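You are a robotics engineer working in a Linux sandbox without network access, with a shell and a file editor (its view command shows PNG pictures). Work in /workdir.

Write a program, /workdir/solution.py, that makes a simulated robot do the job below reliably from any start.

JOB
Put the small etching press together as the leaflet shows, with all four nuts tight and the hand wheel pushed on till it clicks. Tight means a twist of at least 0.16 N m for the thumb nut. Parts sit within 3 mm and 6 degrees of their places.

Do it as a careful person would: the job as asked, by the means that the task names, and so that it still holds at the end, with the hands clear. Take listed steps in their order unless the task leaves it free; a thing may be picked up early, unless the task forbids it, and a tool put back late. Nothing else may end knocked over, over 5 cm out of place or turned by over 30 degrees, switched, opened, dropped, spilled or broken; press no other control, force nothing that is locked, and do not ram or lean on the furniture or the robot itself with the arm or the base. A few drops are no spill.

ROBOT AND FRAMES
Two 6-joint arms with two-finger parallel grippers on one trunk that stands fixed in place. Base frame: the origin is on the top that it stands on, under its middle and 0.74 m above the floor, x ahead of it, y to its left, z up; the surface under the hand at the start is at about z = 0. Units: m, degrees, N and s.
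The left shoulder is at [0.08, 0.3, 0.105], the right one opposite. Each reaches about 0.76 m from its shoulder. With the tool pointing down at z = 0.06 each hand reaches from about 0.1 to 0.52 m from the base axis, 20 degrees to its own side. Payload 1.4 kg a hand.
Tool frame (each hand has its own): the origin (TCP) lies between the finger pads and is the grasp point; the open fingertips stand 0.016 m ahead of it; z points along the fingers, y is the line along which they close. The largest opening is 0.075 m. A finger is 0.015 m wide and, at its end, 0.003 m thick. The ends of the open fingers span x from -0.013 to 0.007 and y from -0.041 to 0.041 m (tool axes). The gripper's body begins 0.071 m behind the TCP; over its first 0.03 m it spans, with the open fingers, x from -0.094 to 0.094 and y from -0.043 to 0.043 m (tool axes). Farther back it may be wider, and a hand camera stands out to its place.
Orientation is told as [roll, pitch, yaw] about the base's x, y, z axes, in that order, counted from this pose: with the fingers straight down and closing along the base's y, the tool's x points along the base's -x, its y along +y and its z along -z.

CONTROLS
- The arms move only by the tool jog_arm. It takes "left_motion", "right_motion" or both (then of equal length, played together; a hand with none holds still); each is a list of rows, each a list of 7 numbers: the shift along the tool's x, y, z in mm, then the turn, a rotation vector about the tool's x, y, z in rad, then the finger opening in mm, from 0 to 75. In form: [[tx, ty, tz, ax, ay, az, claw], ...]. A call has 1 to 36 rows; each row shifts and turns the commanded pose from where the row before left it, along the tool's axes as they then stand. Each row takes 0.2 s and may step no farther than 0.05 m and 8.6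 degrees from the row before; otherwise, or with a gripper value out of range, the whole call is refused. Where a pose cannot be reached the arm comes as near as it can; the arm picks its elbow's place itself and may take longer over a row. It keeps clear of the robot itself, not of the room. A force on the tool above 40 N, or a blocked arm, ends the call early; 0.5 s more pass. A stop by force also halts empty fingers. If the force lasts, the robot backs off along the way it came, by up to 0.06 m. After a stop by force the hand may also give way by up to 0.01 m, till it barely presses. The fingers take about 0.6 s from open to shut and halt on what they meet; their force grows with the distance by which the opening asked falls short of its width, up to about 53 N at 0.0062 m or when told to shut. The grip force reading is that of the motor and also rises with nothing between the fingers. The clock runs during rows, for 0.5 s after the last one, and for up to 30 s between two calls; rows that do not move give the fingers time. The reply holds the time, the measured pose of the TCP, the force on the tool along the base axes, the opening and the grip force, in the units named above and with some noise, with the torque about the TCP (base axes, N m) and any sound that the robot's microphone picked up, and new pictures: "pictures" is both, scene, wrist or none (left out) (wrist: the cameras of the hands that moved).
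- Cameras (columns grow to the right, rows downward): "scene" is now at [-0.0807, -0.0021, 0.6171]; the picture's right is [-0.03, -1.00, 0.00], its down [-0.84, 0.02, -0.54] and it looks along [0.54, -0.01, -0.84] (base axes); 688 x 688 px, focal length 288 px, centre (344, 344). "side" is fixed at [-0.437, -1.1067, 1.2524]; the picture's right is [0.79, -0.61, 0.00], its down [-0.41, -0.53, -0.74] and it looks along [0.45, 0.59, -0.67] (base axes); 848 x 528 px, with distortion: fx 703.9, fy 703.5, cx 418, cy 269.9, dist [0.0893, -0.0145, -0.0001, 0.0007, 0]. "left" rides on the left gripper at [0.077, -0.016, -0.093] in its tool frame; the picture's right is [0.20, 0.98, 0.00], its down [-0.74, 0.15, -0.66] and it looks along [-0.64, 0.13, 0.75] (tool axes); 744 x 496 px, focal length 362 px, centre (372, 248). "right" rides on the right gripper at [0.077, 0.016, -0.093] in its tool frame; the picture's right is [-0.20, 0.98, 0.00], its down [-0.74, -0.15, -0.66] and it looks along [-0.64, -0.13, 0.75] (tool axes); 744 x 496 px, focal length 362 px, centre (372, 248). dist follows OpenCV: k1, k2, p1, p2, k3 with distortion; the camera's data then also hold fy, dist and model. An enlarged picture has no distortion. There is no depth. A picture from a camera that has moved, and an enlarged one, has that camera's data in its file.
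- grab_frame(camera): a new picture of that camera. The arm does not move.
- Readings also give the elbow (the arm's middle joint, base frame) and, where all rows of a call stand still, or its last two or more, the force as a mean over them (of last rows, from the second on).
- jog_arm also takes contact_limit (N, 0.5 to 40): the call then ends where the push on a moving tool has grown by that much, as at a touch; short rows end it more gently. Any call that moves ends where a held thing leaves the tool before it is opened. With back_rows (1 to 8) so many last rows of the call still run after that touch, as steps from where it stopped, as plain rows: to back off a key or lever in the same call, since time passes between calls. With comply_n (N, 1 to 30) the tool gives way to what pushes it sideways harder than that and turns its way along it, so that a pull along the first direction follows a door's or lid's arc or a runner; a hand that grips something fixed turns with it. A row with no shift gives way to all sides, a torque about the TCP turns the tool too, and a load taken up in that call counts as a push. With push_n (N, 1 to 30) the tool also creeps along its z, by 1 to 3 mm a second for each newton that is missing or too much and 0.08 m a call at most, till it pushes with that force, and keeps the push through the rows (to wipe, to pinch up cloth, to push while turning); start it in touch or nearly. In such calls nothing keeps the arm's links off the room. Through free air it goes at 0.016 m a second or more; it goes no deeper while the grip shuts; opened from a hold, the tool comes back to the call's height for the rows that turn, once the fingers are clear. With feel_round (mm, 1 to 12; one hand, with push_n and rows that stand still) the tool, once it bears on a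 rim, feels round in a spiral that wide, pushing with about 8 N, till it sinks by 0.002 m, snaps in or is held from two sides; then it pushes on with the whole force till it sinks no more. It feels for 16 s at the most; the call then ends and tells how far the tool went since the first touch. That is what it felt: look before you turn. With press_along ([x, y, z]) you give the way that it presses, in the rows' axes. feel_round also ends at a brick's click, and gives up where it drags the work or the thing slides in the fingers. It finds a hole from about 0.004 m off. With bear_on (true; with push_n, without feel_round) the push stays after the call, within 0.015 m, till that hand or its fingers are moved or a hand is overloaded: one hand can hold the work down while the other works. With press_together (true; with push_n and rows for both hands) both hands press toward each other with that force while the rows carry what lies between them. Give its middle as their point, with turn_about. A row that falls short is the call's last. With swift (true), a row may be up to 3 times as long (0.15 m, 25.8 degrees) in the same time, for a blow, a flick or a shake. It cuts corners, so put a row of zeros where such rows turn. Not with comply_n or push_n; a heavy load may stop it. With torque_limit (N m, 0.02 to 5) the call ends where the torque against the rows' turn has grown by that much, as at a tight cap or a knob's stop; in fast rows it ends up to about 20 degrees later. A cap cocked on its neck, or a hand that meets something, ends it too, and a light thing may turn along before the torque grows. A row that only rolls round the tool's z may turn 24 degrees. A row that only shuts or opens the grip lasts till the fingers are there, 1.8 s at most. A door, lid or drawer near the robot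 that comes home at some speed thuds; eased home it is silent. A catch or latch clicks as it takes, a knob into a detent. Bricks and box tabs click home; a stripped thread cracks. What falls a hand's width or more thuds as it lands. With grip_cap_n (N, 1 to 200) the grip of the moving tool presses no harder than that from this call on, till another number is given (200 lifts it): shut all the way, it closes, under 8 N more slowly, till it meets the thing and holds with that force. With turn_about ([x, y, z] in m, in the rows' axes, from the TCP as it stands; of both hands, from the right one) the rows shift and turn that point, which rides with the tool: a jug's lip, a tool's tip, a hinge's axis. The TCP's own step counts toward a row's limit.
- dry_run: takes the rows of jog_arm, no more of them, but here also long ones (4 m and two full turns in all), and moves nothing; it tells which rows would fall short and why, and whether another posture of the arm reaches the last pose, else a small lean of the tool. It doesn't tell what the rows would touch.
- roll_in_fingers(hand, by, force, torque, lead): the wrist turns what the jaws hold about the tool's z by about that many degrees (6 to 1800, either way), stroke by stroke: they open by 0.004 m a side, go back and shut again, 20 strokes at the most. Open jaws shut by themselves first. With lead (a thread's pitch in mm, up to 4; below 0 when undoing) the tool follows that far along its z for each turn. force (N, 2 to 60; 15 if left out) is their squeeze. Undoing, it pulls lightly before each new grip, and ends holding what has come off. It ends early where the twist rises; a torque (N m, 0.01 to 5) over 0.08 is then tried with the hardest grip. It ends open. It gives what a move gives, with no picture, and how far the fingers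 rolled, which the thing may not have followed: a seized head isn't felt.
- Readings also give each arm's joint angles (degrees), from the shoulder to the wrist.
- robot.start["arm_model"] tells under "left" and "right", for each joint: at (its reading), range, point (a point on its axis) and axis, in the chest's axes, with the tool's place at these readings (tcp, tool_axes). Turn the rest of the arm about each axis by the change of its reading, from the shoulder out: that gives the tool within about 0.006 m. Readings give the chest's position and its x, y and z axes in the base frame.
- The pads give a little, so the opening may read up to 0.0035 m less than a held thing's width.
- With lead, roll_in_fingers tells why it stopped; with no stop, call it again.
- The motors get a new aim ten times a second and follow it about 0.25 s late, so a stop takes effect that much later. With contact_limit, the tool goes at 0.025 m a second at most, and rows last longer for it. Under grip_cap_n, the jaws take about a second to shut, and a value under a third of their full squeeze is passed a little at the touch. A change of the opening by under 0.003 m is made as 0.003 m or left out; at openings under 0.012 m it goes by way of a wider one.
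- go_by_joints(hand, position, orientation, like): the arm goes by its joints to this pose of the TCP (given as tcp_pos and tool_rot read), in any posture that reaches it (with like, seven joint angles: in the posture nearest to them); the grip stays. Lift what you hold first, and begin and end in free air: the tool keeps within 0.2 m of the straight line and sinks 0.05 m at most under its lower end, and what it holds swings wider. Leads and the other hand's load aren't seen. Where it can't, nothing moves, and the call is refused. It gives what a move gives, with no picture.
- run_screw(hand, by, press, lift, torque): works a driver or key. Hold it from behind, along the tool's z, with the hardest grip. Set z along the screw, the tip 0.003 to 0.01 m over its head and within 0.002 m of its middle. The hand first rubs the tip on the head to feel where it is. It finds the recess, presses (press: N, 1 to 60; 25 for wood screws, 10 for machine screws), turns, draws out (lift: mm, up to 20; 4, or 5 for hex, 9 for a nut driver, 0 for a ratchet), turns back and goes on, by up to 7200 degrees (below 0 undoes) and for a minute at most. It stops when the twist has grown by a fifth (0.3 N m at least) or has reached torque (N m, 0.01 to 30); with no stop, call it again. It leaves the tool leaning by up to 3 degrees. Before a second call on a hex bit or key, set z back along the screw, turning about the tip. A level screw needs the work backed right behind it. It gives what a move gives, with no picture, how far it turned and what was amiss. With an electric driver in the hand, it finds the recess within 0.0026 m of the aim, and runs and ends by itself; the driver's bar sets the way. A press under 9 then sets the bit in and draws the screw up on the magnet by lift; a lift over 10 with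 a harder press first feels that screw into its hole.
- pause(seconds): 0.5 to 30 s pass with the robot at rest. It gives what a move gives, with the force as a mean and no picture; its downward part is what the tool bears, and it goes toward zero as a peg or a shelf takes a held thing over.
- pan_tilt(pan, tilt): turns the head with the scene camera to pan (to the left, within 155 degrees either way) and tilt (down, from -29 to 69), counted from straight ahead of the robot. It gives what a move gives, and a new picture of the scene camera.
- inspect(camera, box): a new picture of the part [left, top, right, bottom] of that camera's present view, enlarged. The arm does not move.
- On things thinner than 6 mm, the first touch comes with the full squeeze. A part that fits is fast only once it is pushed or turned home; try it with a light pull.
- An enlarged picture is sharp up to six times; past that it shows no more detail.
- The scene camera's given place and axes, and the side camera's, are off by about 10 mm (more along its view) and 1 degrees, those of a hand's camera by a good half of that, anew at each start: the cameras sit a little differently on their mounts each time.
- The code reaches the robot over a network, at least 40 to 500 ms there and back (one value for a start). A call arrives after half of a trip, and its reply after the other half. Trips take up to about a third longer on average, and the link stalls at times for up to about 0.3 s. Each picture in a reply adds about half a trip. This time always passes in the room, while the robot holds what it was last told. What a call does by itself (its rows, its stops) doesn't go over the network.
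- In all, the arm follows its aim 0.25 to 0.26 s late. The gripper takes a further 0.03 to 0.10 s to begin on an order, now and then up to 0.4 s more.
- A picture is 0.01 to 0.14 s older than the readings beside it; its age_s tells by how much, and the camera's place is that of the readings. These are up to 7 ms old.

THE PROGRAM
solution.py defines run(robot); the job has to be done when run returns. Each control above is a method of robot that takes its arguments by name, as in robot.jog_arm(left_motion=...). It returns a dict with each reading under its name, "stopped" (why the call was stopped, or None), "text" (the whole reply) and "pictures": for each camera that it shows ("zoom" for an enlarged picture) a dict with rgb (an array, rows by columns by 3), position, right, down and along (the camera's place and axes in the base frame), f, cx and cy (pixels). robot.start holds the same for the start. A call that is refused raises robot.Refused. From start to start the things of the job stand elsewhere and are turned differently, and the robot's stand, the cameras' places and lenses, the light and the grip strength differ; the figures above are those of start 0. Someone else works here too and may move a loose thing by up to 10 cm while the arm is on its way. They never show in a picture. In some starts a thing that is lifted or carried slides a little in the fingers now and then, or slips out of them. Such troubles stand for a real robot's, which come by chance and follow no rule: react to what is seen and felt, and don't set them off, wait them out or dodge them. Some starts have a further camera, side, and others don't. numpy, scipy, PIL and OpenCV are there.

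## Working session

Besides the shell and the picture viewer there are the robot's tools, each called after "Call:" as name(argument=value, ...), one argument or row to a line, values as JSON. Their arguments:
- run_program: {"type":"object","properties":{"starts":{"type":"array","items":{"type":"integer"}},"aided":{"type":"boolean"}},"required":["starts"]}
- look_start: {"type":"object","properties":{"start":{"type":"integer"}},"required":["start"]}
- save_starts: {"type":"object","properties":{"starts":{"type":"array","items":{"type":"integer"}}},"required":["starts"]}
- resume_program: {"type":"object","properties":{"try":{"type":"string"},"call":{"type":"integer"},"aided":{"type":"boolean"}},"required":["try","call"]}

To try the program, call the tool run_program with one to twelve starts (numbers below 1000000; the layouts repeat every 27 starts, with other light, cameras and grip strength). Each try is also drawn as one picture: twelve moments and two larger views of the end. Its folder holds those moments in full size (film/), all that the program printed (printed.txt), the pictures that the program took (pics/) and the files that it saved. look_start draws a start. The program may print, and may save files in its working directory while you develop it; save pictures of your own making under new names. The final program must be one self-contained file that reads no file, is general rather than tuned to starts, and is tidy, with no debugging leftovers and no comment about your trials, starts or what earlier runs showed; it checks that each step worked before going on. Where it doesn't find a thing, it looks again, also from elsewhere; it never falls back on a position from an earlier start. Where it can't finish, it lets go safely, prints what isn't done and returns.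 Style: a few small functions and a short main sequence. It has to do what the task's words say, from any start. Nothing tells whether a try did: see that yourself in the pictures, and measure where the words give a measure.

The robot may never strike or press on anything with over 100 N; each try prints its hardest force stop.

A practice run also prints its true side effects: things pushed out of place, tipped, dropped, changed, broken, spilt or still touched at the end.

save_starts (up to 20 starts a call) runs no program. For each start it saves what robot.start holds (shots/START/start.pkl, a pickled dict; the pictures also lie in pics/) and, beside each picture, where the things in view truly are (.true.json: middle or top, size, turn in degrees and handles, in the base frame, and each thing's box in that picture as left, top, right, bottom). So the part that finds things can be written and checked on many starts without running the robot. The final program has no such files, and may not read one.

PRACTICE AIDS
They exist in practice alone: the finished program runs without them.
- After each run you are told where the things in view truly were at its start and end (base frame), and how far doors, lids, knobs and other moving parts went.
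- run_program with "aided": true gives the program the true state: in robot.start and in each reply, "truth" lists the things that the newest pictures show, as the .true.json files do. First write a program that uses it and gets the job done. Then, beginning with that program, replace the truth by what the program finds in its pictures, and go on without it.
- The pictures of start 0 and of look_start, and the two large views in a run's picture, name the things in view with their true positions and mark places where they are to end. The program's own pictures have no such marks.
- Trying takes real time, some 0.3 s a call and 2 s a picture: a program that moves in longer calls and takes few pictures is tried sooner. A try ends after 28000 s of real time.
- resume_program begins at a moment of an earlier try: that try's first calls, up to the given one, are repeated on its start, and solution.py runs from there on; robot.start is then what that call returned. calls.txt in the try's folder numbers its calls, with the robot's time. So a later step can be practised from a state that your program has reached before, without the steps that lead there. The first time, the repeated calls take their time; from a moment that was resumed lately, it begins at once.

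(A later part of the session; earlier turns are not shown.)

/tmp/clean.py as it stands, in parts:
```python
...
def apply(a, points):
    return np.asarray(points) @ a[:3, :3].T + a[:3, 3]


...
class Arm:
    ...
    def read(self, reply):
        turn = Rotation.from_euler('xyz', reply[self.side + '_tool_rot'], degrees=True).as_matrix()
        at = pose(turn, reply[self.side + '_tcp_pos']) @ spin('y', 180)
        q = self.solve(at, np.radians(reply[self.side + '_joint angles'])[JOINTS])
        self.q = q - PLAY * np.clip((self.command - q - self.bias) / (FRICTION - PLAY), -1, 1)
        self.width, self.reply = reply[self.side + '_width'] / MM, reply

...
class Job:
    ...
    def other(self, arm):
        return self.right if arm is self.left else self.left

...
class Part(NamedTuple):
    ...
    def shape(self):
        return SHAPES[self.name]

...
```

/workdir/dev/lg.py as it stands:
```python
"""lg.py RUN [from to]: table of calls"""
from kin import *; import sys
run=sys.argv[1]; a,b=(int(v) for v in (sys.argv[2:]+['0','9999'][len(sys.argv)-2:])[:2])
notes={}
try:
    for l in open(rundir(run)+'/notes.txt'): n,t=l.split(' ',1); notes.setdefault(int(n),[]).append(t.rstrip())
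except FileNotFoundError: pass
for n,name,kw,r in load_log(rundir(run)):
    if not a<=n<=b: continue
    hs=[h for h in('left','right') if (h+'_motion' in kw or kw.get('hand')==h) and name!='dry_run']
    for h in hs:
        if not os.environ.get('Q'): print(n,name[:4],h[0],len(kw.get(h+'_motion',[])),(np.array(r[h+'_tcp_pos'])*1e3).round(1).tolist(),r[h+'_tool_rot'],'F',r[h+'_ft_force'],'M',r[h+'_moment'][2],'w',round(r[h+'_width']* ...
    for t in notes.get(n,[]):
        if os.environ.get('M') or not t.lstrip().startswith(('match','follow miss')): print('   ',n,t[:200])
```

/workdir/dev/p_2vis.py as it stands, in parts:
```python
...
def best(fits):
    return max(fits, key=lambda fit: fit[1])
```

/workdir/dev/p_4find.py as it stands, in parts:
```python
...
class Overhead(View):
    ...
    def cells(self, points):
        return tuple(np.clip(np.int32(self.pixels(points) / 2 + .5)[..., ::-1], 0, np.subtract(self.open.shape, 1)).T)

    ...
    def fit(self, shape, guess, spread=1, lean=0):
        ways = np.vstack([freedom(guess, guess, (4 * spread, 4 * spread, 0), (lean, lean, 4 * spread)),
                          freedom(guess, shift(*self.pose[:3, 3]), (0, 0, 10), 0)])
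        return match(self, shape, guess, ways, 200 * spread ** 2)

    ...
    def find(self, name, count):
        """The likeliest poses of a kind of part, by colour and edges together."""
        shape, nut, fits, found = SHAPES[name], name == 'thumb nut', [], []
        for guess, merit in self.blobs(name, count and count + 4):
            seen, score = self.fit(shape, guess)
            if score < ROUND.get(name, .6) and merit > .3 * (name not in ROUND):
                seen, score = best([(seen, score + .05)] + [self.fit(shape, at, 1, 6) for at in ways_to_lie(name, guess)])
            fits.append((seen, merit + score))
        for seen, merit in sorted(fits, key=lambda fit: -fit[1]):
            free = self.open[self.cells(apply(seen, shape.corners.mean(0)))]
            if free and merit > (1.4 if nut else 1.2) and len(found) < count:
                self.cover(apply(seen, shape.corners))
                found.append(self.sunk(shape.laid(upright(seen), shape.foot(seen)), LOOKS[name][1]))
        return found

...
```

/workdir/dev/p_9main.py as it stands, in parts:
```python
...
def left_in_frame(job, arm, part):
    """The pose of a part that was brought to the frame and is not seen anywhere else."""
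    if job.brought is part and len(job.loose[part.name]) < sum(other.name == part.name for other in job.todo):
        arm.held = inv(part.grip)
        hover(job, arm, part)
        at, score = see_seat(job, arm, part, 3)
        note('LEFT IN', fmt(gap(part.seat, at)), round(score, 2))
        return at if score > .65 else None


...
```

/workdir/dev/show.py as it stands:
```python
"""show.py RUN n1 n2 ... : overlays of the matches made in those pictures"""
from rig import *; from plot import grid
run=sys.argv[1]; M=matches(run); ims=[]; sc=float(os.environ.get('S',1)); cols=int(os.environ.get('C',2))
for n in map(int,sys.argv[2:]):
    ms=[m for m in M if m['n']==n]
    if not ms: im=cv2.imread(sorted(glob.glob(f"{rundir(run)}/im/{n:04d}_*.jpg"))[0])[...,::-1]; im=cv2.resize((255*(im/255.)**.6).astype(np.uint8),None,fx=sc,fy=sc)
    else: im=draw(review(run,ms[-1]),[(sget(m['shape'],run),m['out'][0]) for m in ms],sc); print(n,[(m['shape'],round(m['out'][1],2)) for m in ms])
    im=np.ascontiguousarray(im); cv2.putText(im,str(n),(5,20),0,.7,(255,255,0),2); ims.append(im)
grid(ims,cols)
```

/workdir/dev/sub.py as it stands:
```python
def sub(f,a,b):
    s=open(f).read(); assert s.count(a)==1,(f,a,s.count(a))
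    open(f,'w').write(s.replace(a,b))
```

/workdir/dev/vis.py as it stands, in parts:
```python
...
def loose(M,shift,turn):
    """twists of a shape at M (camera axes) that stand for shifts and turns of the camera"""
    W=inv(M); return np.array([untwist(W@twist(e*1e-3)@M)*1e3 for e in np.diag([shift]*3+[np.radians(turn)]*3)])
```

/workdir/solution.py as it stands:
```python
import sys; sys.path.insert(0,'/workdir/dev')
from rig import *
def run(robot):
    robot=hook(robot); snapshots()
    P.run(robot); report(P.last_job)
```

View /workdir/runs/056_start199/film.png

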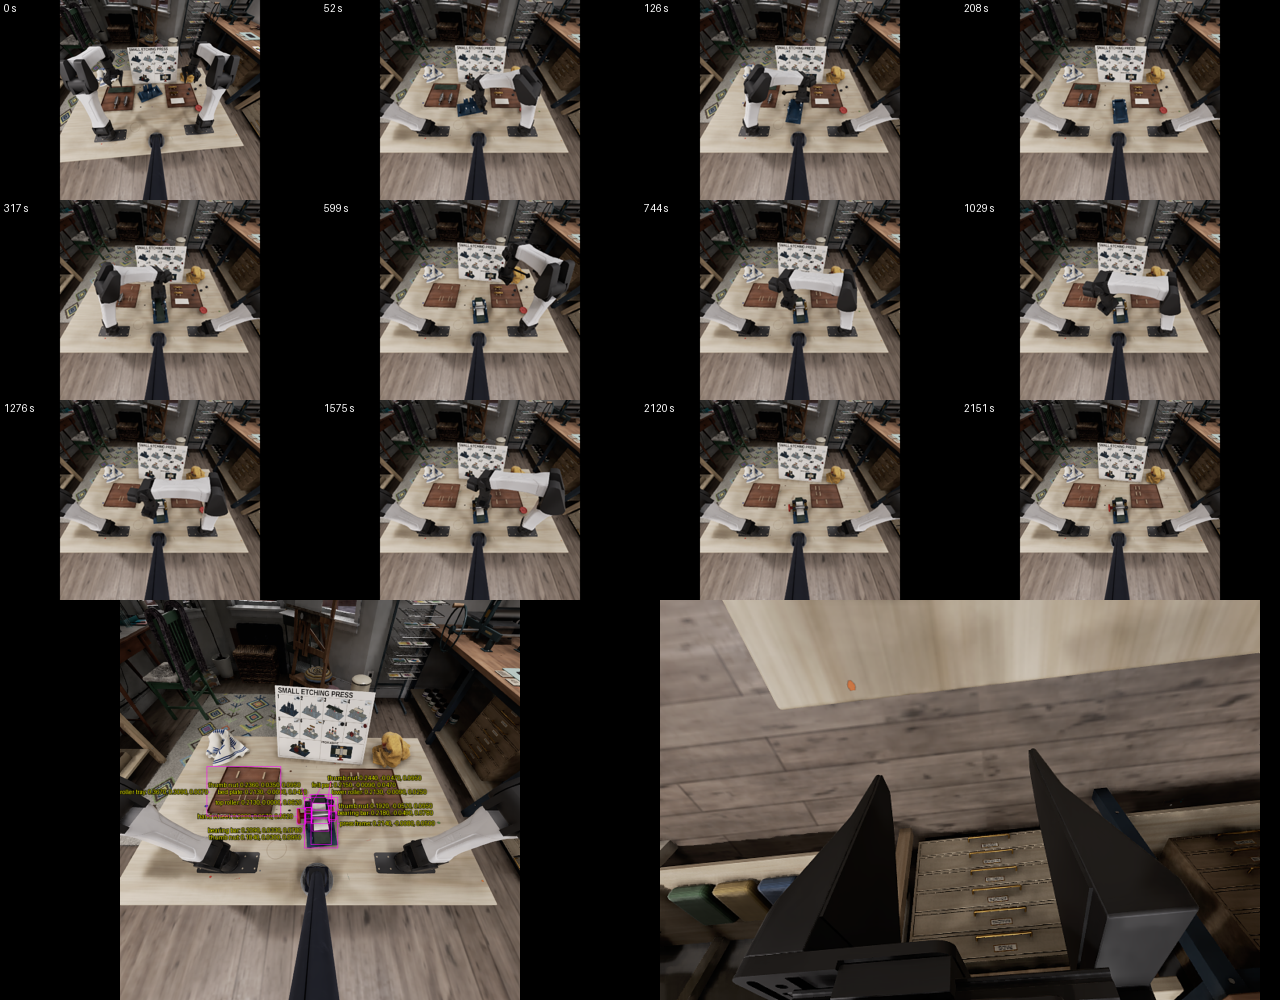

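```bash
cd /workdir/dev; python3 lg.py 56.199 28 125 | cut -c1-190 | grep -v "STEER" | awk 'NR%1==0' | head -110
```

```text
28 jog_ r 1 [288.8, -20.9, 28.3] [2.2, 1.4, 22.6] F [22.8, -4.4, -0.3] M -2.23 w 15.7 51   
29 jog_ r 1 [269.2, -19.8, 29.0] [3.3, 2.6, 23.4] F [21.5, -2.0, -2.0] M -2.19 w 15.7 52   
30 jog_ r 1 [251.7, -21.1, 29.3] [4.3, 3.5, 23.2] F [22.0, 1.0, -0.5] M -2.0 w 14.8 52   
31 jog_ r 1 [235.0, -22.9, 29.8] [4.7, 3.9, 22.7] F [19.6, 0.4, -3.7] M -2.07 w 14.3 52   
32 jog_ r 1 [213.4, -24.5, 30.1] [4.2, 4.8, 23.2] F [16.4, 2.9, -0.1] M -2.2 w 13.7 52   
33 jog_ r 1 [215.7, -24.7, 32.5] [4.6, 4.6, 29.0] F [6.8, -6.0, -1.8] M -2.49 w 13.7 52   
34 jog_ r 2 [232.6, -21.0, 34.7] [4.1, 3.8, 39.5] F [2.9, -2.8, -7.3] M -1.98 w 13.4 52   
35 jog_ r 1 [245.1, -14.9, 33.4] [4.6, 2.9, 47.2] F [3.0, -6.1, -5.4] M -1.87 w 12.9 52   
36 jog_ r 1 [255.6, -8.9, 31.1] [4.6, 2.2, 53.9] F [3.5, -4.7, -6.6] M -1.61 w 12.6 52   
37 jog_ r 1 [265.5, -0.8, 30.1] [3.9, 1.4, 60.2] F [3.1, -6.1, -7.7] M -1.57 w 12.9 52   
38 jog_ r 1 [274.2, 8.7, 32.3] [2.9, 0.8, 67.3] F [3.1, -6.3, -6.5] M -1.58 w 13.7 52   
39 jog_ r 1 [280.2, 17.9, 31.8] [2.1, 0.1, 75.0] F [3.5, -8.6, -5.4] M -1.5 w 14.3 52   
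40 jog_ r 1 [283.4, 24.1, 32.7] [1.8, 0.6, 82.6] F [5.5, -8.7, -5.4] M -1.42 w 15.7 52   
41 jog_ r 1 [284.5, 29.3, 33.1] [1.6, 1.5, 90.1] F [3.5, -9.9, -5.0] M -1.24 w 16.2 52   
42 jog_ r 1 [285.0, 28.9, 33.5] [1.3, 1.5, 92.1] F [15.4, 9.2, 4.4] M -1.13 w 16.2 52   
43 jog_ r 1 [285.3, 27.0, 32.9] [-0.3, -0.9, 92.2] F [13.9, 10.1, 5.5] M -0.95 w 14.8 52   
44 jog_ r 1 [285.2, 26.0, 31.4] [-0.4, -4.2, 91.8] F [11.7, 11.9, 3.6] M -0.93 w 14.3 53   
45 jog_ r 1 [282.6, 20.4, 30.3] [1.5, -7.1, 90.7] F [11.2, 13.3, 3.2] M -0.79 w 13.4 52   
46 jog_ r 1 [262.9, -26.3, 29.0] [7.2, 0.4, 89.7] F [-0.4, -0.1, -0.6] M -0.14 w 0.0 33  stopped in row 1 (right hand): the held thing left the tool; the commanded pose is now the measured o
47 jog_ r 2 [263.1, -26.2, 29.0] [7.1, 0.4, 89.7] F [-0.3, -0.3, -0.4] M -0.11 w 0.0 33   
48 jog_ r 2 [262.7, -25.9, 29.0] [7.1, 0.4, 89.8] F [1.4, -0.1, -0.1] M -0.2 w 0.0 32   
49 jog_ r 1 [277.5, -26.3, 28.9] [4.4, -0.2, 88.6] F [4.6, 0.4, 1.5] M -0.36 w 39.5 0   
50 jog_ r 8 [276.5, -26.8, 134.1] [2.1, 1.1, 89.8] F [-3.6, -8.0, -4.4] M 0.08 w 40.0 0   
    51 TROUBLE the frame is not where it was
52 jog_ l 2 [80.3, 557.7, 149.7] [-0.3, 0.4, 84.3] F [-0.4, -4.4, -2.9] M 0.08 w 75.0 0   
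53 jog_ l 2 [79.6, 557.6, 149.9] [-0.2, 0.4, 84.4] F [-0.3, -2.4, -1.1] M 0.06 w 75.0 0   
54 jog_ l 3 [79.6, 557.7, 149.9] [-0.2, 0.4, 84.4] F [-1.0, -2.6, -0.7] M 0.04 w 75.0 0   
56 jog_ r 2 [276.1, -27.2, 134.6] [2.2, 1.2, 90.2] F [-1.5, -0.2, -0.6] M -0.09 w 40.0 0   
57 jog_ r 2 [275.5, -26.8, 134.6] [2.2, 1.2, 90.5] F [1.4, 1.1, 1.1] M -0.09 w 40.0 0   
58 jog_ r 3 [276.0, -26.5, 137.9] [1.8, 0.5, 90.5] F [1.4, 2.2, -1.9] M -0.11 w 40.0 0   
60 go_b l 0 [80.0, 557.9, 150.0] [-0.4, 0.4, 84.4] F [-0.7, -0.6, -1.1] M 0.0 w 75.0 0   
61 jog_ l 4 [82.9, 558.3, 149.4] [0.1, 0.1, 84.7] F [-1.4, -0.4, -0.2] M -0.09 w 75.0 0   
62 go_b r 0 [277.6, -24.4, 141.9] [1.1, -0.8, 90.3] F [4.4, 5.8, 1.2] M -0.03 w 40.0 0   
63 jog_ r 36 [95.0, -556.3, 150.2] [2.8, 0.7, -85.2] F [0.9, -7.8, 3.1] M 0.03 w 40.0 0   
64 jog_ r 2 [90.1, -555.3, 150.1] [2.8, 0.8, -86.5] F [2.1, -6.8, 3.8] M 0.07 w 40.0 0   
    68 SURVEY [219.9 112.5 0.0 | 0.0 0.0 -26.1] [0.0 0.0 0.0 | 0.0 0.0 0.0] 2 {'bed plate': [[442.0, 317.0]], 'felt': [[291.0, -178.0]], 'hand wheel': [[205.0, -327.0]], 'bearing bar': [[370
    68 FRAME [-9.9 -127.5 0.0 | 0.0 0.0 26.1] []
69 jog_ l 1 [83.6, 559.0, 149.4] [0.2, 0.0, 84.9] F [-1.1, -0.1, 0.9] M -0.08 w 45.1 0   
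70 jog_ l 36 [358.1, 230.7, 140.9] [0.0, -0.6, -68.2] F [-6.7, 2.6, -2.6] M 0.08 w 45.1 0   
71 jog_ l 12 [291.6, 75.2, 138.8] [0.0, -0.3, -116.1] F [-3.8, 6.7, -4.0] M 0.1 w 45.1 0   
72 jog_ l 3 [289.7, 76.4, 136.2] [-0.2, 0.2, -116.3] F [6.0, -7.0, 3.7] M 0.04 w 45.1 0   
    73 LABEL 21.0
74 jog_ l 9 [286.2, 52.3, 75.1] [1.4, -3.2, -120.1] F [1.5, 0.5, 3.3] M 0.06 w 45.1 0   
76 jog_ l 7 [288.6, 51.7, 33.6] [2.1, -2.9, -120.2] F [0.9, -0.8, 3.1] M 0.09 w 45.1 0   
77 jog_ l 1 [289.2, 51.4, 32.7] [2.4, -2.9, -119.9] F [0.5, -1.6, 4.9] M 0.14 w 9.8 52   
78 jog_ l 1 [290.2, 52.8, 32.6] [2.4, -2.8, -119.5] F [-4.9, 7.5, 2.1] M -0.04 w 9.8 52   
79 jog_ l 1 [288.7, 50.1, 31.5] [0.5, -0.7, -119.5] F [-6.4, 12.2, 0.3] M -0.38 w 10.4 52   
80 jog_ l 1 [288.4, 48.6, 31.1] [-1.2, 2.2, -119.2] F [-4.8, 18.3, -0.2] M -0.72 w 10.9 52   
81 jog_ l 1 [287.6, 41.8, 30.8] [-1.4, 4.3, -118.4] F [-3.9, 20.7, -4.2] M -0.68 w 10.9 52   
82 jog_ l 1 [286.5, 30.9, 30.4] [-1.4, 4.8, -117.3] F [-4.4, 24.4, -6.5] M -0.69 w 10.9 52   
83 jog_ l 1 [284.5, 15.4, 30.7] [-0.2, 1.3, -115.4] F [-4.6, 24.1, -8.0] M -1.02 w 10.9 52   
84 jog_ l 2 [284.9, 1.6, 31.2] [1.1, -3.2, -109.8] F [-1.1, 13.2, -2.0] M -1.18 w 10.4 52   
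85 jog_ l 2 [287.8, -5.0, 30.6] [0.5, -7.7, -101.7] F [-0.7, 0.0, -0.5] M -0.12 w 10.1 52  stopped in row 2 (left hand): the arm was blocked; the commanded pose is now the measured one ['sto
86 jog_ l 2 [288.0, -4.7, 30.6] [0.6, -7.6, -101.8] F [-1.0, 0.4, 0.6] M -0.11 w 10.1 52   ['stops so far: 1']
87 jog_ l 2 [288.1, -4.3, 30.6] [0.6, -7.5, -101.8] F [-1.1, 0.8, -1.0] M -0.09 w 10.1 53   ['stops so far: 1']
88 jog_ l 1 [288.1, -4.4, 30.6] [0.6, -7.6, -101.7] F [-0.4, -0.5, -0.5] M -0.05 w 40.0 0   ['stops so far: 1']
89 jog_ l 8 [287.4, -5.0, 140.2] [1.1, -4.1, -101.1] F [-4.8, 10.2, -4.7] M -0.09 w 40.0 0   ['stops so far: 1']
    90 FRAME [0.8 -48.4 0.0 | 0.0 0.0 11.8] []
91 jog_ l 1 [286.1, -3.8, 140.6] [0.8, -3.7, -101.2] F [-5.8, 11.6, -5.2] M -0.09 w 45.1 0   ['stops so far: 1']
92 go_b l 0 [286.2, -4.0, 140.0] [0.9, -3.3, -101.3] F [-4.8, 9.6, -5.3] M -0.06 w 45.1 0   ['stops so far: 1']
93 jog_ l 4 [289.4, 3.5, 137.1] [0.2, -3.1, -101.9] F [5.4, -9.6, 4.6] M 0.11 w 45.1 0   ['stops so far: 1']
94 jog_ l 3 [287.4, 5.3, 137.5] [0.5, -3.6, -102.1] F [6.0, -8.3, 4.0] M 0.05 w 45.1 0   ['stops so far: 1']
    95 LABEL 0.0
96 jog_ l 9 [289.7, 1.0, 75.9] [0.8, -4.0, -102.1] F [0.2, -1.4, 3.5] M 0.06 w 45.1 0   ['stops so far: 1']
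98 jog_ l 7 [287.4, 0.8, 35.8] [1.5, -3.6, -102.2] F [1.7, 0.2, 3.5] M -0.08 w 45.1 0   ['stops so far: 1']
99 jog_ l 1 [287.2, 1.1, 34.4] [1.6, -3.5, -102.1] F [2.7, -2.1, 7.7] M -0.01 w 9.8 52   ['stops so far: 1']
100 jog_ l 1 [287.3, 1.3, 33.9] [1.2, -2.8, -101.7] F [-5.6, 11.7, 0.1] M -0.55 w 9.8 51   ['stops so far: 1']
101 jog_ l 1 [287.7, 0.7, 33.5] [0.1, 0.0, -100.7] F [-6.9, 13.9, 0.2] M -1.21 w 10.1 52   ['stops so far: 1']
102 jog_ l 1 [287.7, -0.3, 32.9] [0.0, 1.9, -96.5] F [-6.9, 16.5, -2.8] M -1.55 w 10.6 52   ['stops so far: 1']
103 jog_ l 1 [287.4, -4.2, 32.5] [0.0, 3.1, -90.7] F [-7.6, 19.2, -2.2] M -1.47 w 10.9 52   ['stops so far: 1']
104 jog_ l 1 [287.7, -8.0, 32.7] [0.1, 2.3, -88.7] F [-8.5, 20.5, -3.2] M -1.37 w 10.4 52   ['stops so far: 1']
105 jog_ l 1 [288.6, -12.4, 33.2] [0.1, 1.0, -87.6] F [-5.1, 14.5, -1.7] M -1.12 w 10.1 52   ['stops so far: 1']
106 jog_ l 1 [289.1, -14.7, 33.3] [-0.1, 0.4, -87.5] F [-6.9, 16.2, -2.5] M -0.85 w 10.1 52   ['stops so far: 1']
107 jog_ l 1 [288.1, -17.2, 33.8] [-0.5, -0.2, -87.5] F [-0.2, -0.3, -0.4] M -0.2 w 10.1 52  stopped in row 1 (left hand): the arm was blocked; the commanded pose is now the measured one ['s
108 jog_ l 2 [288.5, -16.4, 33.9] [-0.4, 0.0, -87.5] F [-0.4, 0.2, 0.1] M -0.23 w 9.8 52   ['stops so far: 2']
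109 jog_ l 2 [288.0, -16.7, 33.9] [-0.4, 0.0, -87.6] F [-0.5, 0.6, -0.4] M -0.22 w 9.8 52   ['stops so far: 2']
110 jog_ l 1 [287.9, -16.7, 33.9] [-0.4, 0.0, -87.6] F [1.7, -1.3, 0.8] M -0.06 w 39.8 0   ['stops so far: 2']
111 jog_ l 8 [287.9, -15.5, 134.5] [-0.3, -4.5, -87.5] F [-0.9, -1.4, -4.8] M 0.09 w 39.8 0   ['stops so far: 2']
    112 FRAME [2.2 -13.1 0.0 | 0.0 0.0 -2.4] []
113 go_b l 0 [287.7, -13.4, 138.7] [-0.4, -4.4, -87.8] F [-2.7, -0.1, -4.9] M 0.1 w 39.8 0   ['stops so far: 2']
114 jog_ l 36 [95.4, 570.8, 154.8] [-1.1, -3.2, 82.9] F [2.4, 7.2, 2.6] M -0.07 w 39.8 0   ['stops so far: 2']
115 jog_ l 3 [87.1, 570.7, 154.0] [-1.0, -3.2, 85.3] F [1.4, 7.5, 5.1] M -0.08 w 39.8 0   ['stops so far: 2']
116 jog_ r 1 [89.2, -553.4, 149.7] [2.9, 1.0, -86.8] F [-0.1, -0.9, 0.7] M 0.0 w 75.0 0   ['stops so far: 2']
117 jog_ r 36 [216.2, 7.0, 156.8] [4.8, -15.8, 76.0] F [-3.3, -6.2, -5.0] M -0.09 w 75.0 0   ['stops so far: 2']
118 jog_ r 5 [187.8, 24.8, 157.8] [4.5, -16.6, 82.2] F [-2.0, -7.6, -2.5] M -0.13 w 75.0 0   ['stops so far: 2']
    119 CAL [-0.   0.1  0.1 -0.3  3.2 -0.9] [ 0.          0.         -1.48081101]
120 jog_ r 18 [234.4, -5.8, 152.7] [2.7, -5.6, 5.2] F [-4.1, -4.7, -4.0] M 0.08 w 75.0 0   ['stops so far: 2']
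    121 CAL [-0.  -0.2  0.1 -0.1  2.9 -0.6] [ 0.         0.        -2.4327025]
122 jog_ r 36 [86.1, -557.9, 142.5] [1.5, 2.9, -84.7] F [1.9, -7.7, 3.1] M -0.09 w 75.0 0   ['stops so far: 2']
123 jog_ r 2 [83.3, -556.9, 142.7] [1.5, 3.1, -85.2] F [1.9, -6.0, 1.3] M -0.09 w 75.0 0   ['stops so far: 2']
124 jog_ l 1 [85.5, 569.5, 153.2] [-1.1, -3.2, 85.7] F [1.5, 5.1, 2.8] M -0.06 w 75.0 0   ['stops so far: 2']
125 jog_ l 36 [258.5, -32.4, 151.3] [-1.5, -18.1, -69.2] F [-3.5, 8.6, -5.1] M 0.1 w 75.0 0   ['stops so far: 2']
```

```bash
cd /workdir/dev; Q=1 python3 lg.py 56.199 200 400 | cut -c1-170 | grep -v STEER | sed -n '/mount2/,/mount3/p'; for r in 194 197 199 203 208 212; do echo $r; grep -E "TWIST" ../runs/056_start$r/notes.txt | awk '{print $(NF-3),$(NF-2)}' | tr '\n' ';'; grep PUSH ../runs/056_start$r/notes.txt | tail -1 | cut -c1-150; done
```

```text
    209 STATE mount2 328.4
    218 SIZE felt [293.9 -199.0 8.7 | -0.4 1.4 90.1] tilt 1 slant 0
    228 GRASP felt [-0.9 0.3 -0.1 | -0.2 -0.4 0.0]
    231 HELD [-0.7 -0.1 -1.8 | -0.1 0.6 0.1]
    243 LOWER [-1.4 0.1 3.1 | -0.1 -0.1 0.1]
    244 LOWER [-1.1 -0.2 3.0 | 0.0 -0.1 -0.0]
    245 LOW felt [-1.2 -0.2 3.5 | 0.0 0.1 -0.1]
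    255 BED ('[-0.9 0.7 -0.0 | 0.0 0.0 0.2]', 0.98)
    256 SEAT felt [-3.2 1.8 -0.7 | 0.1 0.1 0.3] 1.0 [] []
    256 TROUBLE the felt does not sit right
    273 SURVEY [221.2 -18.2 0.0 | 0.0 0.0 5.3] [8.8 -19.6 0.0 | 0.0 0.0 0.0] 2 {'felt': [[553.0, 136.0]], 'hand wheel': [[215.0, -348.0]], 'bearing bar': [[381.0, -179.0]
    278 SIZE felt [549.2 146.0 16.6 | -7.4 -8.3 88.0] tilt 10 slant 0
    281 TROUBLE the felt is not where it was
    297 SURVEY [221.2 -18.2 0.0 | 0.0 0.0 5.3] [9.6 -19.7 0.0 | 0.0 0.0 0.0] 2 {'hand wheel': [[215.0, -346.0]], 'bearing bar': [[380.0, -179.0], [445.0, -178.0]], 'thumb
    300 LEFT IN [-3.5 1.9 -0.5 | 0.3 -0.3 0.3] 1.0
    306 SIZE felt [217.7 -14.8 44.2 | 0.3 -0.3 5.7] tilt 0 slant 0
    312 GRASP felt [0.3 1.5 -0.5 | -0.0 -0.5 -0.1]
    315 HELD [1.3 0.5 -1.7 | 0.1 1.1 0.6]
    327 LOWER [-0.3 0.1 -1.0 | -0.1 -0.0 -0.1]
    328 LOWER [-0.2 0.3 -1.0 | 0.0 -0.0 -0.1]
    329 LOW felt [-0.0 0.4 -0.4 | 0.0 0.2 -0.2]
    339 BED ('[-1.3 0.8 0.0 | 0.0 0.0 0.1]', 0.98)
    340 SEAT felt [-0.1 0.4 -0.7 | 0.2 -0.2 -0.1] 1.0 [] []
    340 STATE mount3 521.4
194
0.4, 0.39];0.44, 0.55];0.07, 0.09];0.44, 0.47];0.11, 0.13];0.1, 0.12];0.48, 0.52];931 PUSH 27 [1.4, 20.5, -2.5] [0.5, -23.6, -1.5] snap
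197
0.53, 0.58];0.38, 0.55];0.5, 0.54];0.44, 0.44];997 PUSH 30 [-0.1, 23.9, -1.3] [-2.0, -27.8, -0.2] snap
199
0.38, 0.41];0.52, 0.57];0.38, 0.39];0.44, 0.42];1069 PUSH 30 [-3.6, 21.2, -3.0] [2.1, -27.1, -0.2] snap
203
0.39, 0.48];0.44, 0.43];0.44, 0.4];0.39, 0.43];965 PUSH 33 [-3.1, 27.4, -1.2] [2.9, -29.1, -2.0] snap
208
0.4, 0.39];0.5, 0.49];0.05, 0.06];0.38, 0.44];0.09, 0.1];0.41, 0.49];979 PUSH 24 [-2.6, 21.4, -2.6] [-1.1, -23.4, -1.8] snap
212
0.4, 0.44];0.4, 0.44];0.14, 0.11];0.42, 0.45];0.53, 0.57];997 PUSH 33 [3.2, 25.8, -3.3] [-4.6, -29.9, -2.5] snap
```

```bash
cd /workdir/runs; grep -H "LEFT IN" */notes.txt | cut -c1-120; grep -E "SURVEY" 056_start199/notes.txt | cut -c1-330 | sed -n 3,6p; cd ../dev; grep -E "match felt" ../runs/056_start199/notes.txt | awk '$1>=270 && $1<=281' | cut -c1-100 | head -30
```

```text
032_start81/notes.txt:154 LEFT IN [-1.4 0.6 -2.0 | -0.3 -0.9 -0.2] 0.98
032_start81/notes.txt:724 LEFT IN [0.0 -0.5 7.1 | -0.7 -0.3 -0.6] 0.99
032_start82/notes.txt:120 LEFT IN [-0.3 -0.8 -0.2 | -0.5 -0.1 -0.5] 0.92
032_start84/notes.txt:352 LEFT IN [-2.3 -4.4 -1.2 | 0.4 -0.3 -0.1] 1.0
032_start84/notes.txt:389 LEFT IN [-2.1 -4.3 -1.3 | -0.1 0.3 -0.4] 1.0
032_start84/notes.txt:426 LEFT IN [-2.3 -4.3 -1.5 | 0.5 -0.8 -0.0] 0.99
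032_start84/notes.txt:650 LEFT IN [0.2 -0.7 -0.4 | 0.5 0.1 -0.2] 0.92
032_start85/notes.txt:219 LEFT IN [0.7 -1.1 8.3 | 5.9 0.1 -0.1] 0.84
032_start87/notes.txt:368 LEFT IN [-2.1 1.2 -4.4 | -1.2 2.7 -3.4] 0.57
032_start88/notes.txt:855 LEFT IN [-0.1 -1.8 0.8 | -0.4 0.0 -0.1] 0.4
032_start88/notes.txt:906 LEFT IN [5.9 10.0 13.1 | -0.8 -0.3 0.0] 0.41
032_start88/notes.txt:948 LEFT IN [4.5 9.7 -31.5 | 2.9 1.3 1.1] 0.0
032_start88/notes.txt:990 LEFT IN [-3.4 -2.4 -6.6 | 0.5 0.2 0.0] 0.4
032_start88/notes.txt:1032 LEFT IN [-2.2 -1.6 -3.1 | -0.1 0.7 -0.2] 0.36
037_start22/notes.txt:202 LEFT IN [-2.5 -0.4 -0.7 | 0.1 0.0 -0.0] 0.96
037_start23/notes.txt:1134 LEFT IN [-0.4 -6.8 -3.9 | 0.2 0.8 0.3] 0.48
037_start23/notes.txt:1193 LEFT IN [-2.6 0.9 -3.7 | -0.3 -0.1 -0.1] 0.43
037_start23/notes.txt:1247 LEFT IN [4.4 -5.0 -5.9 | -0.4 -0.3 0.5] 0.32
043_start123/notes.txt:205 LEFT IN [-3.4 0.7 -1.1 | -0.2 -0.9 0.1] 1.0
043_start123/notes.txt:231 LEFT IN [-3.2 0.7 -1.2 | -0.1 -0.6 0.1] 1.0
043_start123/notes.txt:257 LEFT IN [-3.2 0.7 -1.1 | -0.0 -0.3 0.2] 1.0
043_start123/notes.txt:283 LEFT IN [-3.2 0.8 -1.3 | -0.1 -0.8 0.0] 1.0
043_start123/notes.txt:309 LEFT IN [-3.3 0.8 -1.2 | -0.2 -0.7 0.0] 1.0
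043_start123/notes.txt:335 LEFT IN [-3.3 0.7 -1.1 | -0.0 -0.6 0.1] 1.0
043_start123/notes.txt:376 LEFT IN [-3.2 -1.0 -1.1 | -0.2 -0.9 0.2] 1.0
044_start123/notes.txt:114 LEFT IN [-3.1 1.4 -1.0 | -0.1 -0.6 0.1] 1.0
044_start123/notes.txt:191 LEFT IN [2.3 -1.0 -1.3 | -0.3 -1.1 0.0] 1.0
056_start199/notes.txt:300 LEFT IN [-3.5 1.9 -0.5 | 0.3 -0.3 0.3] 1.0
136 SURVEY [205.5 -5.7 0.0 | 0.0 0.0 5.6] [-6.0 -7.3 0.0 | 0.0 0.0 0.0] 2 {'bed plate': [[437.0, 311.0]], 'felt': [[285.0, -186.0]], 'hand wheel': [[200.0, -334.0]], 'bearing bar': [[365.0, -166.0], [430.0, -166.0]], 'lower roller': [[313.0, 245.0]], 'thumb nut': [[354.0, -294.0], [405.0, -321.0], [402.0, -376.0], [444.0, -438.0
273 SURVEY [221.2 -18.2 0.0 | 0.0 0.0 5.3] [8.8 -19.6 0.0 | 0.0 0.0 0.0] 2 {'felt': [[553.0, 136.0]], 'hand wheel': [[215.0, -348.0]], 'bearing bar': [[381.0, -179.0], [446.0, -179.0]], 'thumb nut': [[421.0, -334.0], [370.0, -307.0], [418.0, -389.0], [460.0, -451.0]], 'top roller': [[333.0, 309.0]]}
297 SURVEY [221.2 -18.2 0.0 | 0.0 0.0 5.3] [9.6 -19.7 0.0 | 0.0 0.0 0.0] 2 {'hand wheel': [[215.0, -346.0]], 'bearing bar': [[380.0, -179.0], [445.0, -178.0]], 'thumb nut': [[419.0, -333.0], [369.0, -306.0], [417.0, -388.0], [459.0, -450.0]], 'top roller': [[332.0, 307.0]]}
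983 SURVEY [224.0 -14.0 0.0 | 0.0 0.0 4.7] [13.0 -15.8 0.0 | 0.0 0.0 0.0] 2 {'hand wheel': [[217.0, -342.0]]}
273 match felt 0.53 moved [2.1 -8.1 -4.1 | 0.0 0.0 -1.1]
273 match felt 0.51 moved [0.1 -3.2 -5.4 | 1.6 6.4 0.6]
273 match felt 0.68 moved [5.2 -6.2 7.1 | 1.3 -7.4 0.2]
273 match felt 0.50 moved [-0.5 -3.1 -8.9 | 0.7 -1.9 -0.4]
273 match felt 0.38 moved [-0.4 0.9 1.6 | 0.0 0.0 2.9]
273 match felt 0.39 moved [-0.4 0.2 -1.6 | -4.1 1.5 3.0]
273 match felt 0.38 moved [-0.6 -0.2 -3.2 | 0.4 2.8 3.3]
273 match felt 0.37 moved [-0.8 -0.5 -3.2 | -2.1 -2.0 2.1]
273 match felt 0.51 moved [-2.8 13.6 -2.6 | 0.0 0.0 -20.1]
273 match felt 0.48 moved [-3.2 -1.8 -35.9 | 8.6 18.2 -5.3]
273 match felt 0.46 moved [1.0 2.5 -9.6 | 15.3 8.7 -2.3]
273 match felt 0.54 moved [-0.5 5.9 -19.0 | 12.0 10.3 -4.9]
273 match felt 0.35 moved [6.7 -1.6 6.2 | 0.0 0.0 -2.9]
273 match felt 0.35 moved [0.5 0.4 4.3 | -10.6 -3.9 -1.5]
273 match felt 0.38 moved [0.1 0.6 2.8 | -7.7 -1.1 -0.7]
273 match felt 0.37 moved [5.3 -2.3 -0.8 | -2.6 2.7 -0.3]
273 match felt 0.42 moved [2.0 0.7 9.7 | 0.0 0.0 -0.9]
273 match felt 0.53 moved [4.9 0.7 12.6 | -2.5 -15.5 -2.8]
273 match felt 0.56 moved [3.2 0.8 11.0 | -2.4 -9.7 -3.0]
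273 match felt 0.42 moved [0.7 0.8 4.2 | -1.5 -2.5 -2.4]
278 match felt 0.67 moved [14.0 16.8 1.2 | 0.9 -0.5 -2.0]
278 match felt 0.66 moved [14.0 16.8 1.2 | 0.9 -0.6 -2.0]
278 match felt 0.79 moved [13.1 -2.9 -0.5 | 0.7 -1.0 -2.0]
278 match felt 0.75 moved [13.8 2.9 -1.4 | 0.8 -0.3 -2.0]
281 match felt 0.40 moved [23.7 5.7 1.0 | 0.3 -0.7 -3.9]
```

```bash
cd /workdir/dev; S=1 python3 show.py 56.199 278 281 2>&1 | tail -2; python3 lg.py 56.199 274 284 | cut -c1-160
```

```text
278 [('felt', np.float64(0.67)), ('felt', np.float64(0.66)), ('felt', np.float64(0.79)), ('felt', np.float64(0.75))]
281 [('felt', np.float64(0.4))]
274 jog_ l 1 [88.4, 577.6, 151.2] [-1.2, -4.0, 80.9] F [-1.5, -3.7, -1.9] M -0.06 w 63.3 0   ['stops so far: 2']
276 jog_ l 32 [556.4, 162.7, 154.7] [-15.2, 4.7, 86.0] F [-5.6, 2.2, -3.0] M -0.04 w 63.3 0   ['stops so far: 2']
277 jog_ l 5 [561.0, 163.9, 133.0] [-13.3, 3.7, 85.5] F [-3.7, 1.0, 9.9] M 0.03 w 63.3 0   ['stops so far: 2']
    278 SIZE felt [549.2 146.0 16.6 | -7.4 -8.3 88.0] tilt 10 slant 0
279 jog_ l 10 [547.9, 184.3, 97.3] [-12.5, 0.9, 83.2] F [8.9, -2.8, 4.0] M 0.03 w 63.3 0   ['stops so far: 2']
280 jog_ l 4 [550.5, 191.6, 60.9] [-12.2, 0.3, 85.0] F [-1.1, 1.3, 10.4] M -0.05 w 63.3 0   ['stops so far: 2']
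    281 TROUBLE the felt is not where it was
282 jog_ l 2 [548.7, 190.9, 57.0] [-11.7, 0.4, 85.0] F [0.3, -0.9, -0.6] M -0.01 w 63.3 0   ['stops so far: 2']
283 jog_ l 2 [548.7, 190.7, 56.9] [-11.7, 0.3, 85.0] F [4.2, -1.0, 1.4] M -0.04 w 63.3 0   ['stops so far: 2']
284 jog_ l 12 [560.2, 188.6, 159.1] [-16.6, 0.6, 84.9] F [-8.0, 0.8, -6.6] M 0.01 w 63.3 0   ['stops so far: 2']
```

View /tmp/m.png

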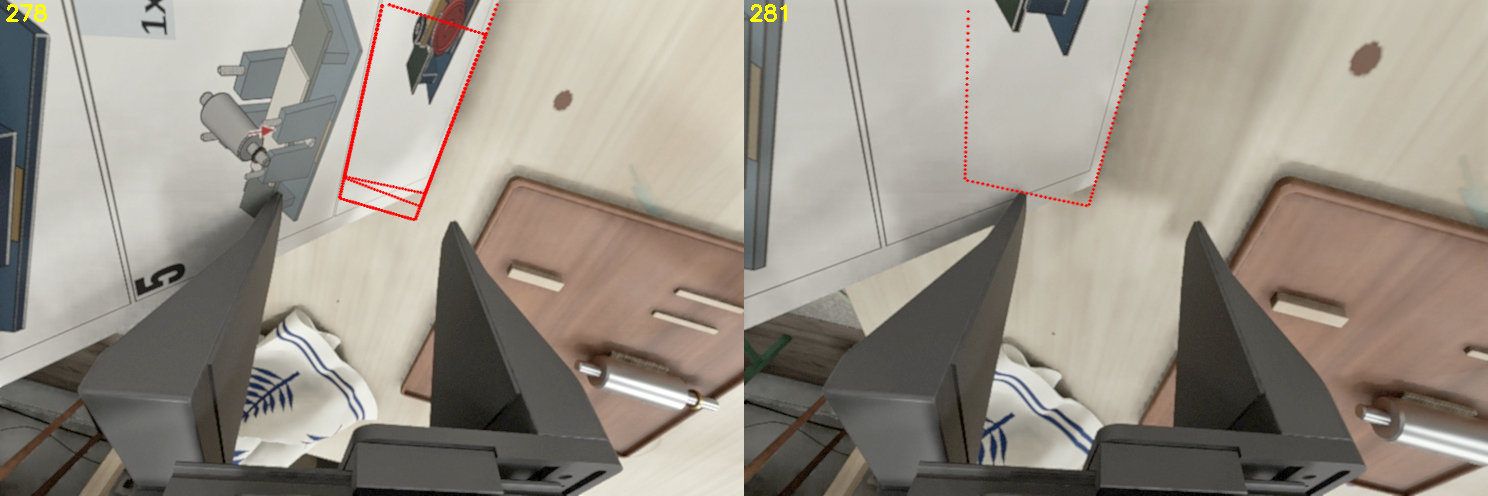

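```bash
cd /workdir/dev; cat > /tmp/e3.py <<'EOF'
from sub import sub
sub('p_9main.py','''    """The pose of a part that was brought to the frame and is not seen anywhere else."""
    if job.brought is part and len(job.loose[part.name]) < sum(other.name == part.name for other in job.todo):
''','''    """The pose of a part that was brought to the frame before, if it lies there."""
    if job.brought is part:
''')
sub('p_4find.py','''            free = self.open[self.cells(apply(seen, shape.corners.mean(0)))]
''','''            leaflet = name == 'felt' and seen[0, 3] > .5  # it is as white, and stands at the back
            free = self.open[self.cells(apply(seen, shape.corners.mean(0)))] and not leaflet
''')
sub('p_2vis.py','''    return max(fits, key=lambda fit: fit[1])''','''    return max(fits, key=lambda fit: fit[1], default=(None, 0))''')
EOF
PYTHONPATH=. python3 /tmp/e3.py && python3 build.py; cat final.py; python3 final.py /tmp/clean.py; awk 'length>124{print FNR": "length}' /tmp/clean.py; wc -l /tmp/clean.py; grep -n "note\b\|note(\|fmt(\|robot_log\|open(" /tmp/clean.py | head
```

```text
"""writes the clean program"""
import glob,re,sys
s=''.join(open(f).read() for f in sorted(glob.glob('/workdir/dev/p_*.py')))
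s=''.join(l for l in s.splitlines(True) if not re.match(r'\s*note\(',l))
open(sys.argv[1],'w').write(s); compile(s,'x','exec')
print(len(s.splitlines()),'lines; longest',max(map(len,s.splitlines())),[w for w in('note','fmt(','robot_log') if w in s])
1649 lines; longest 124 ['note']
1649 /tmp/clean.py
```

```bash
cd /workdir/dev; python3 - <<'EOF'
import ast,collections,builtins
s=open('/tmp/clean.py').read(); t=ast.parse(s)
loads=collections.Counter(n.id for n in ast.walk(t) if isinstance(n,ast.Name) and isinstance(n.ctx,ast.Load))
attrs=collections.Counter(n.attr for n in ast.walk(t) if isinstance(n,ast.Attribute) and isinstance(n.ctx,ast.Load))
defs=[n.name for n in ast.walk(t) if isinstance(n,(ast.FunctionDef,ast.ClassDef))]
print('unused defs',[d for d in defs if not loads[d] and not attrs[d] and not d.startswith('__')])
stores={n.id for n in ast.walk(t) if isinstance(n,ast.Name) and isinstance(n.ctx,ast.Store)}
args={a.arg for n in ast.walk(t) if isinstance(n,ast.arguments) for a in n.args+n.kwonlyargs+[x for x in (n.vararg,n.kwarg) if x]}
imps={(a.asname or a.name) for n in ast.walk(t) if isinstance(n,(ast.Import,ast.ImportFrom)) for a in n.names}
print('unused names',[n for n in stores|imps if not loads[n] and not attrs[n]])
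print('undefined',[n for n in loads if n not in stores|args|imps|set(defs)|set(dir(builtins))])
for f in ast.walk(t):
    if isinstance(f,ast.FunctionDef):
        L={n.id for n in ast.walk(f) if isinstance(n,ast.Name) and isinstance(n.ctx,ast.Load)}
        S={n.id for n in ast.walk(f) if isinstance(n,ast.Name) and isinstance(n.ctx,ast.Store)}|{a.arg for a in f.args.args}
        u=S-L-{'_','self'}
        if u: print(f.name,u)
print(sorted(((f.end_lineno-f.lineno+1,f.name) for f in ast.walk(t) if isinstance(f,ast.FunctionDef)),reverse=True)[:8])
EOF
mkdir -p old57; cp p_*.py old57/; python3 final.py /workdir/solution.py; cp ../solution.py old57/clean.py
```

```text
unused defs []
unused names ['_']
undefined ['trouble']
[(27, 'take'), (24, 'free_spot'), (24, 'drag_frame'), (23, 'fetch'), (22, 'push_home'), (20, 'search'), (20, 'mount'), (19, 'match')]
1649 lines; longest 124 ['note']
```

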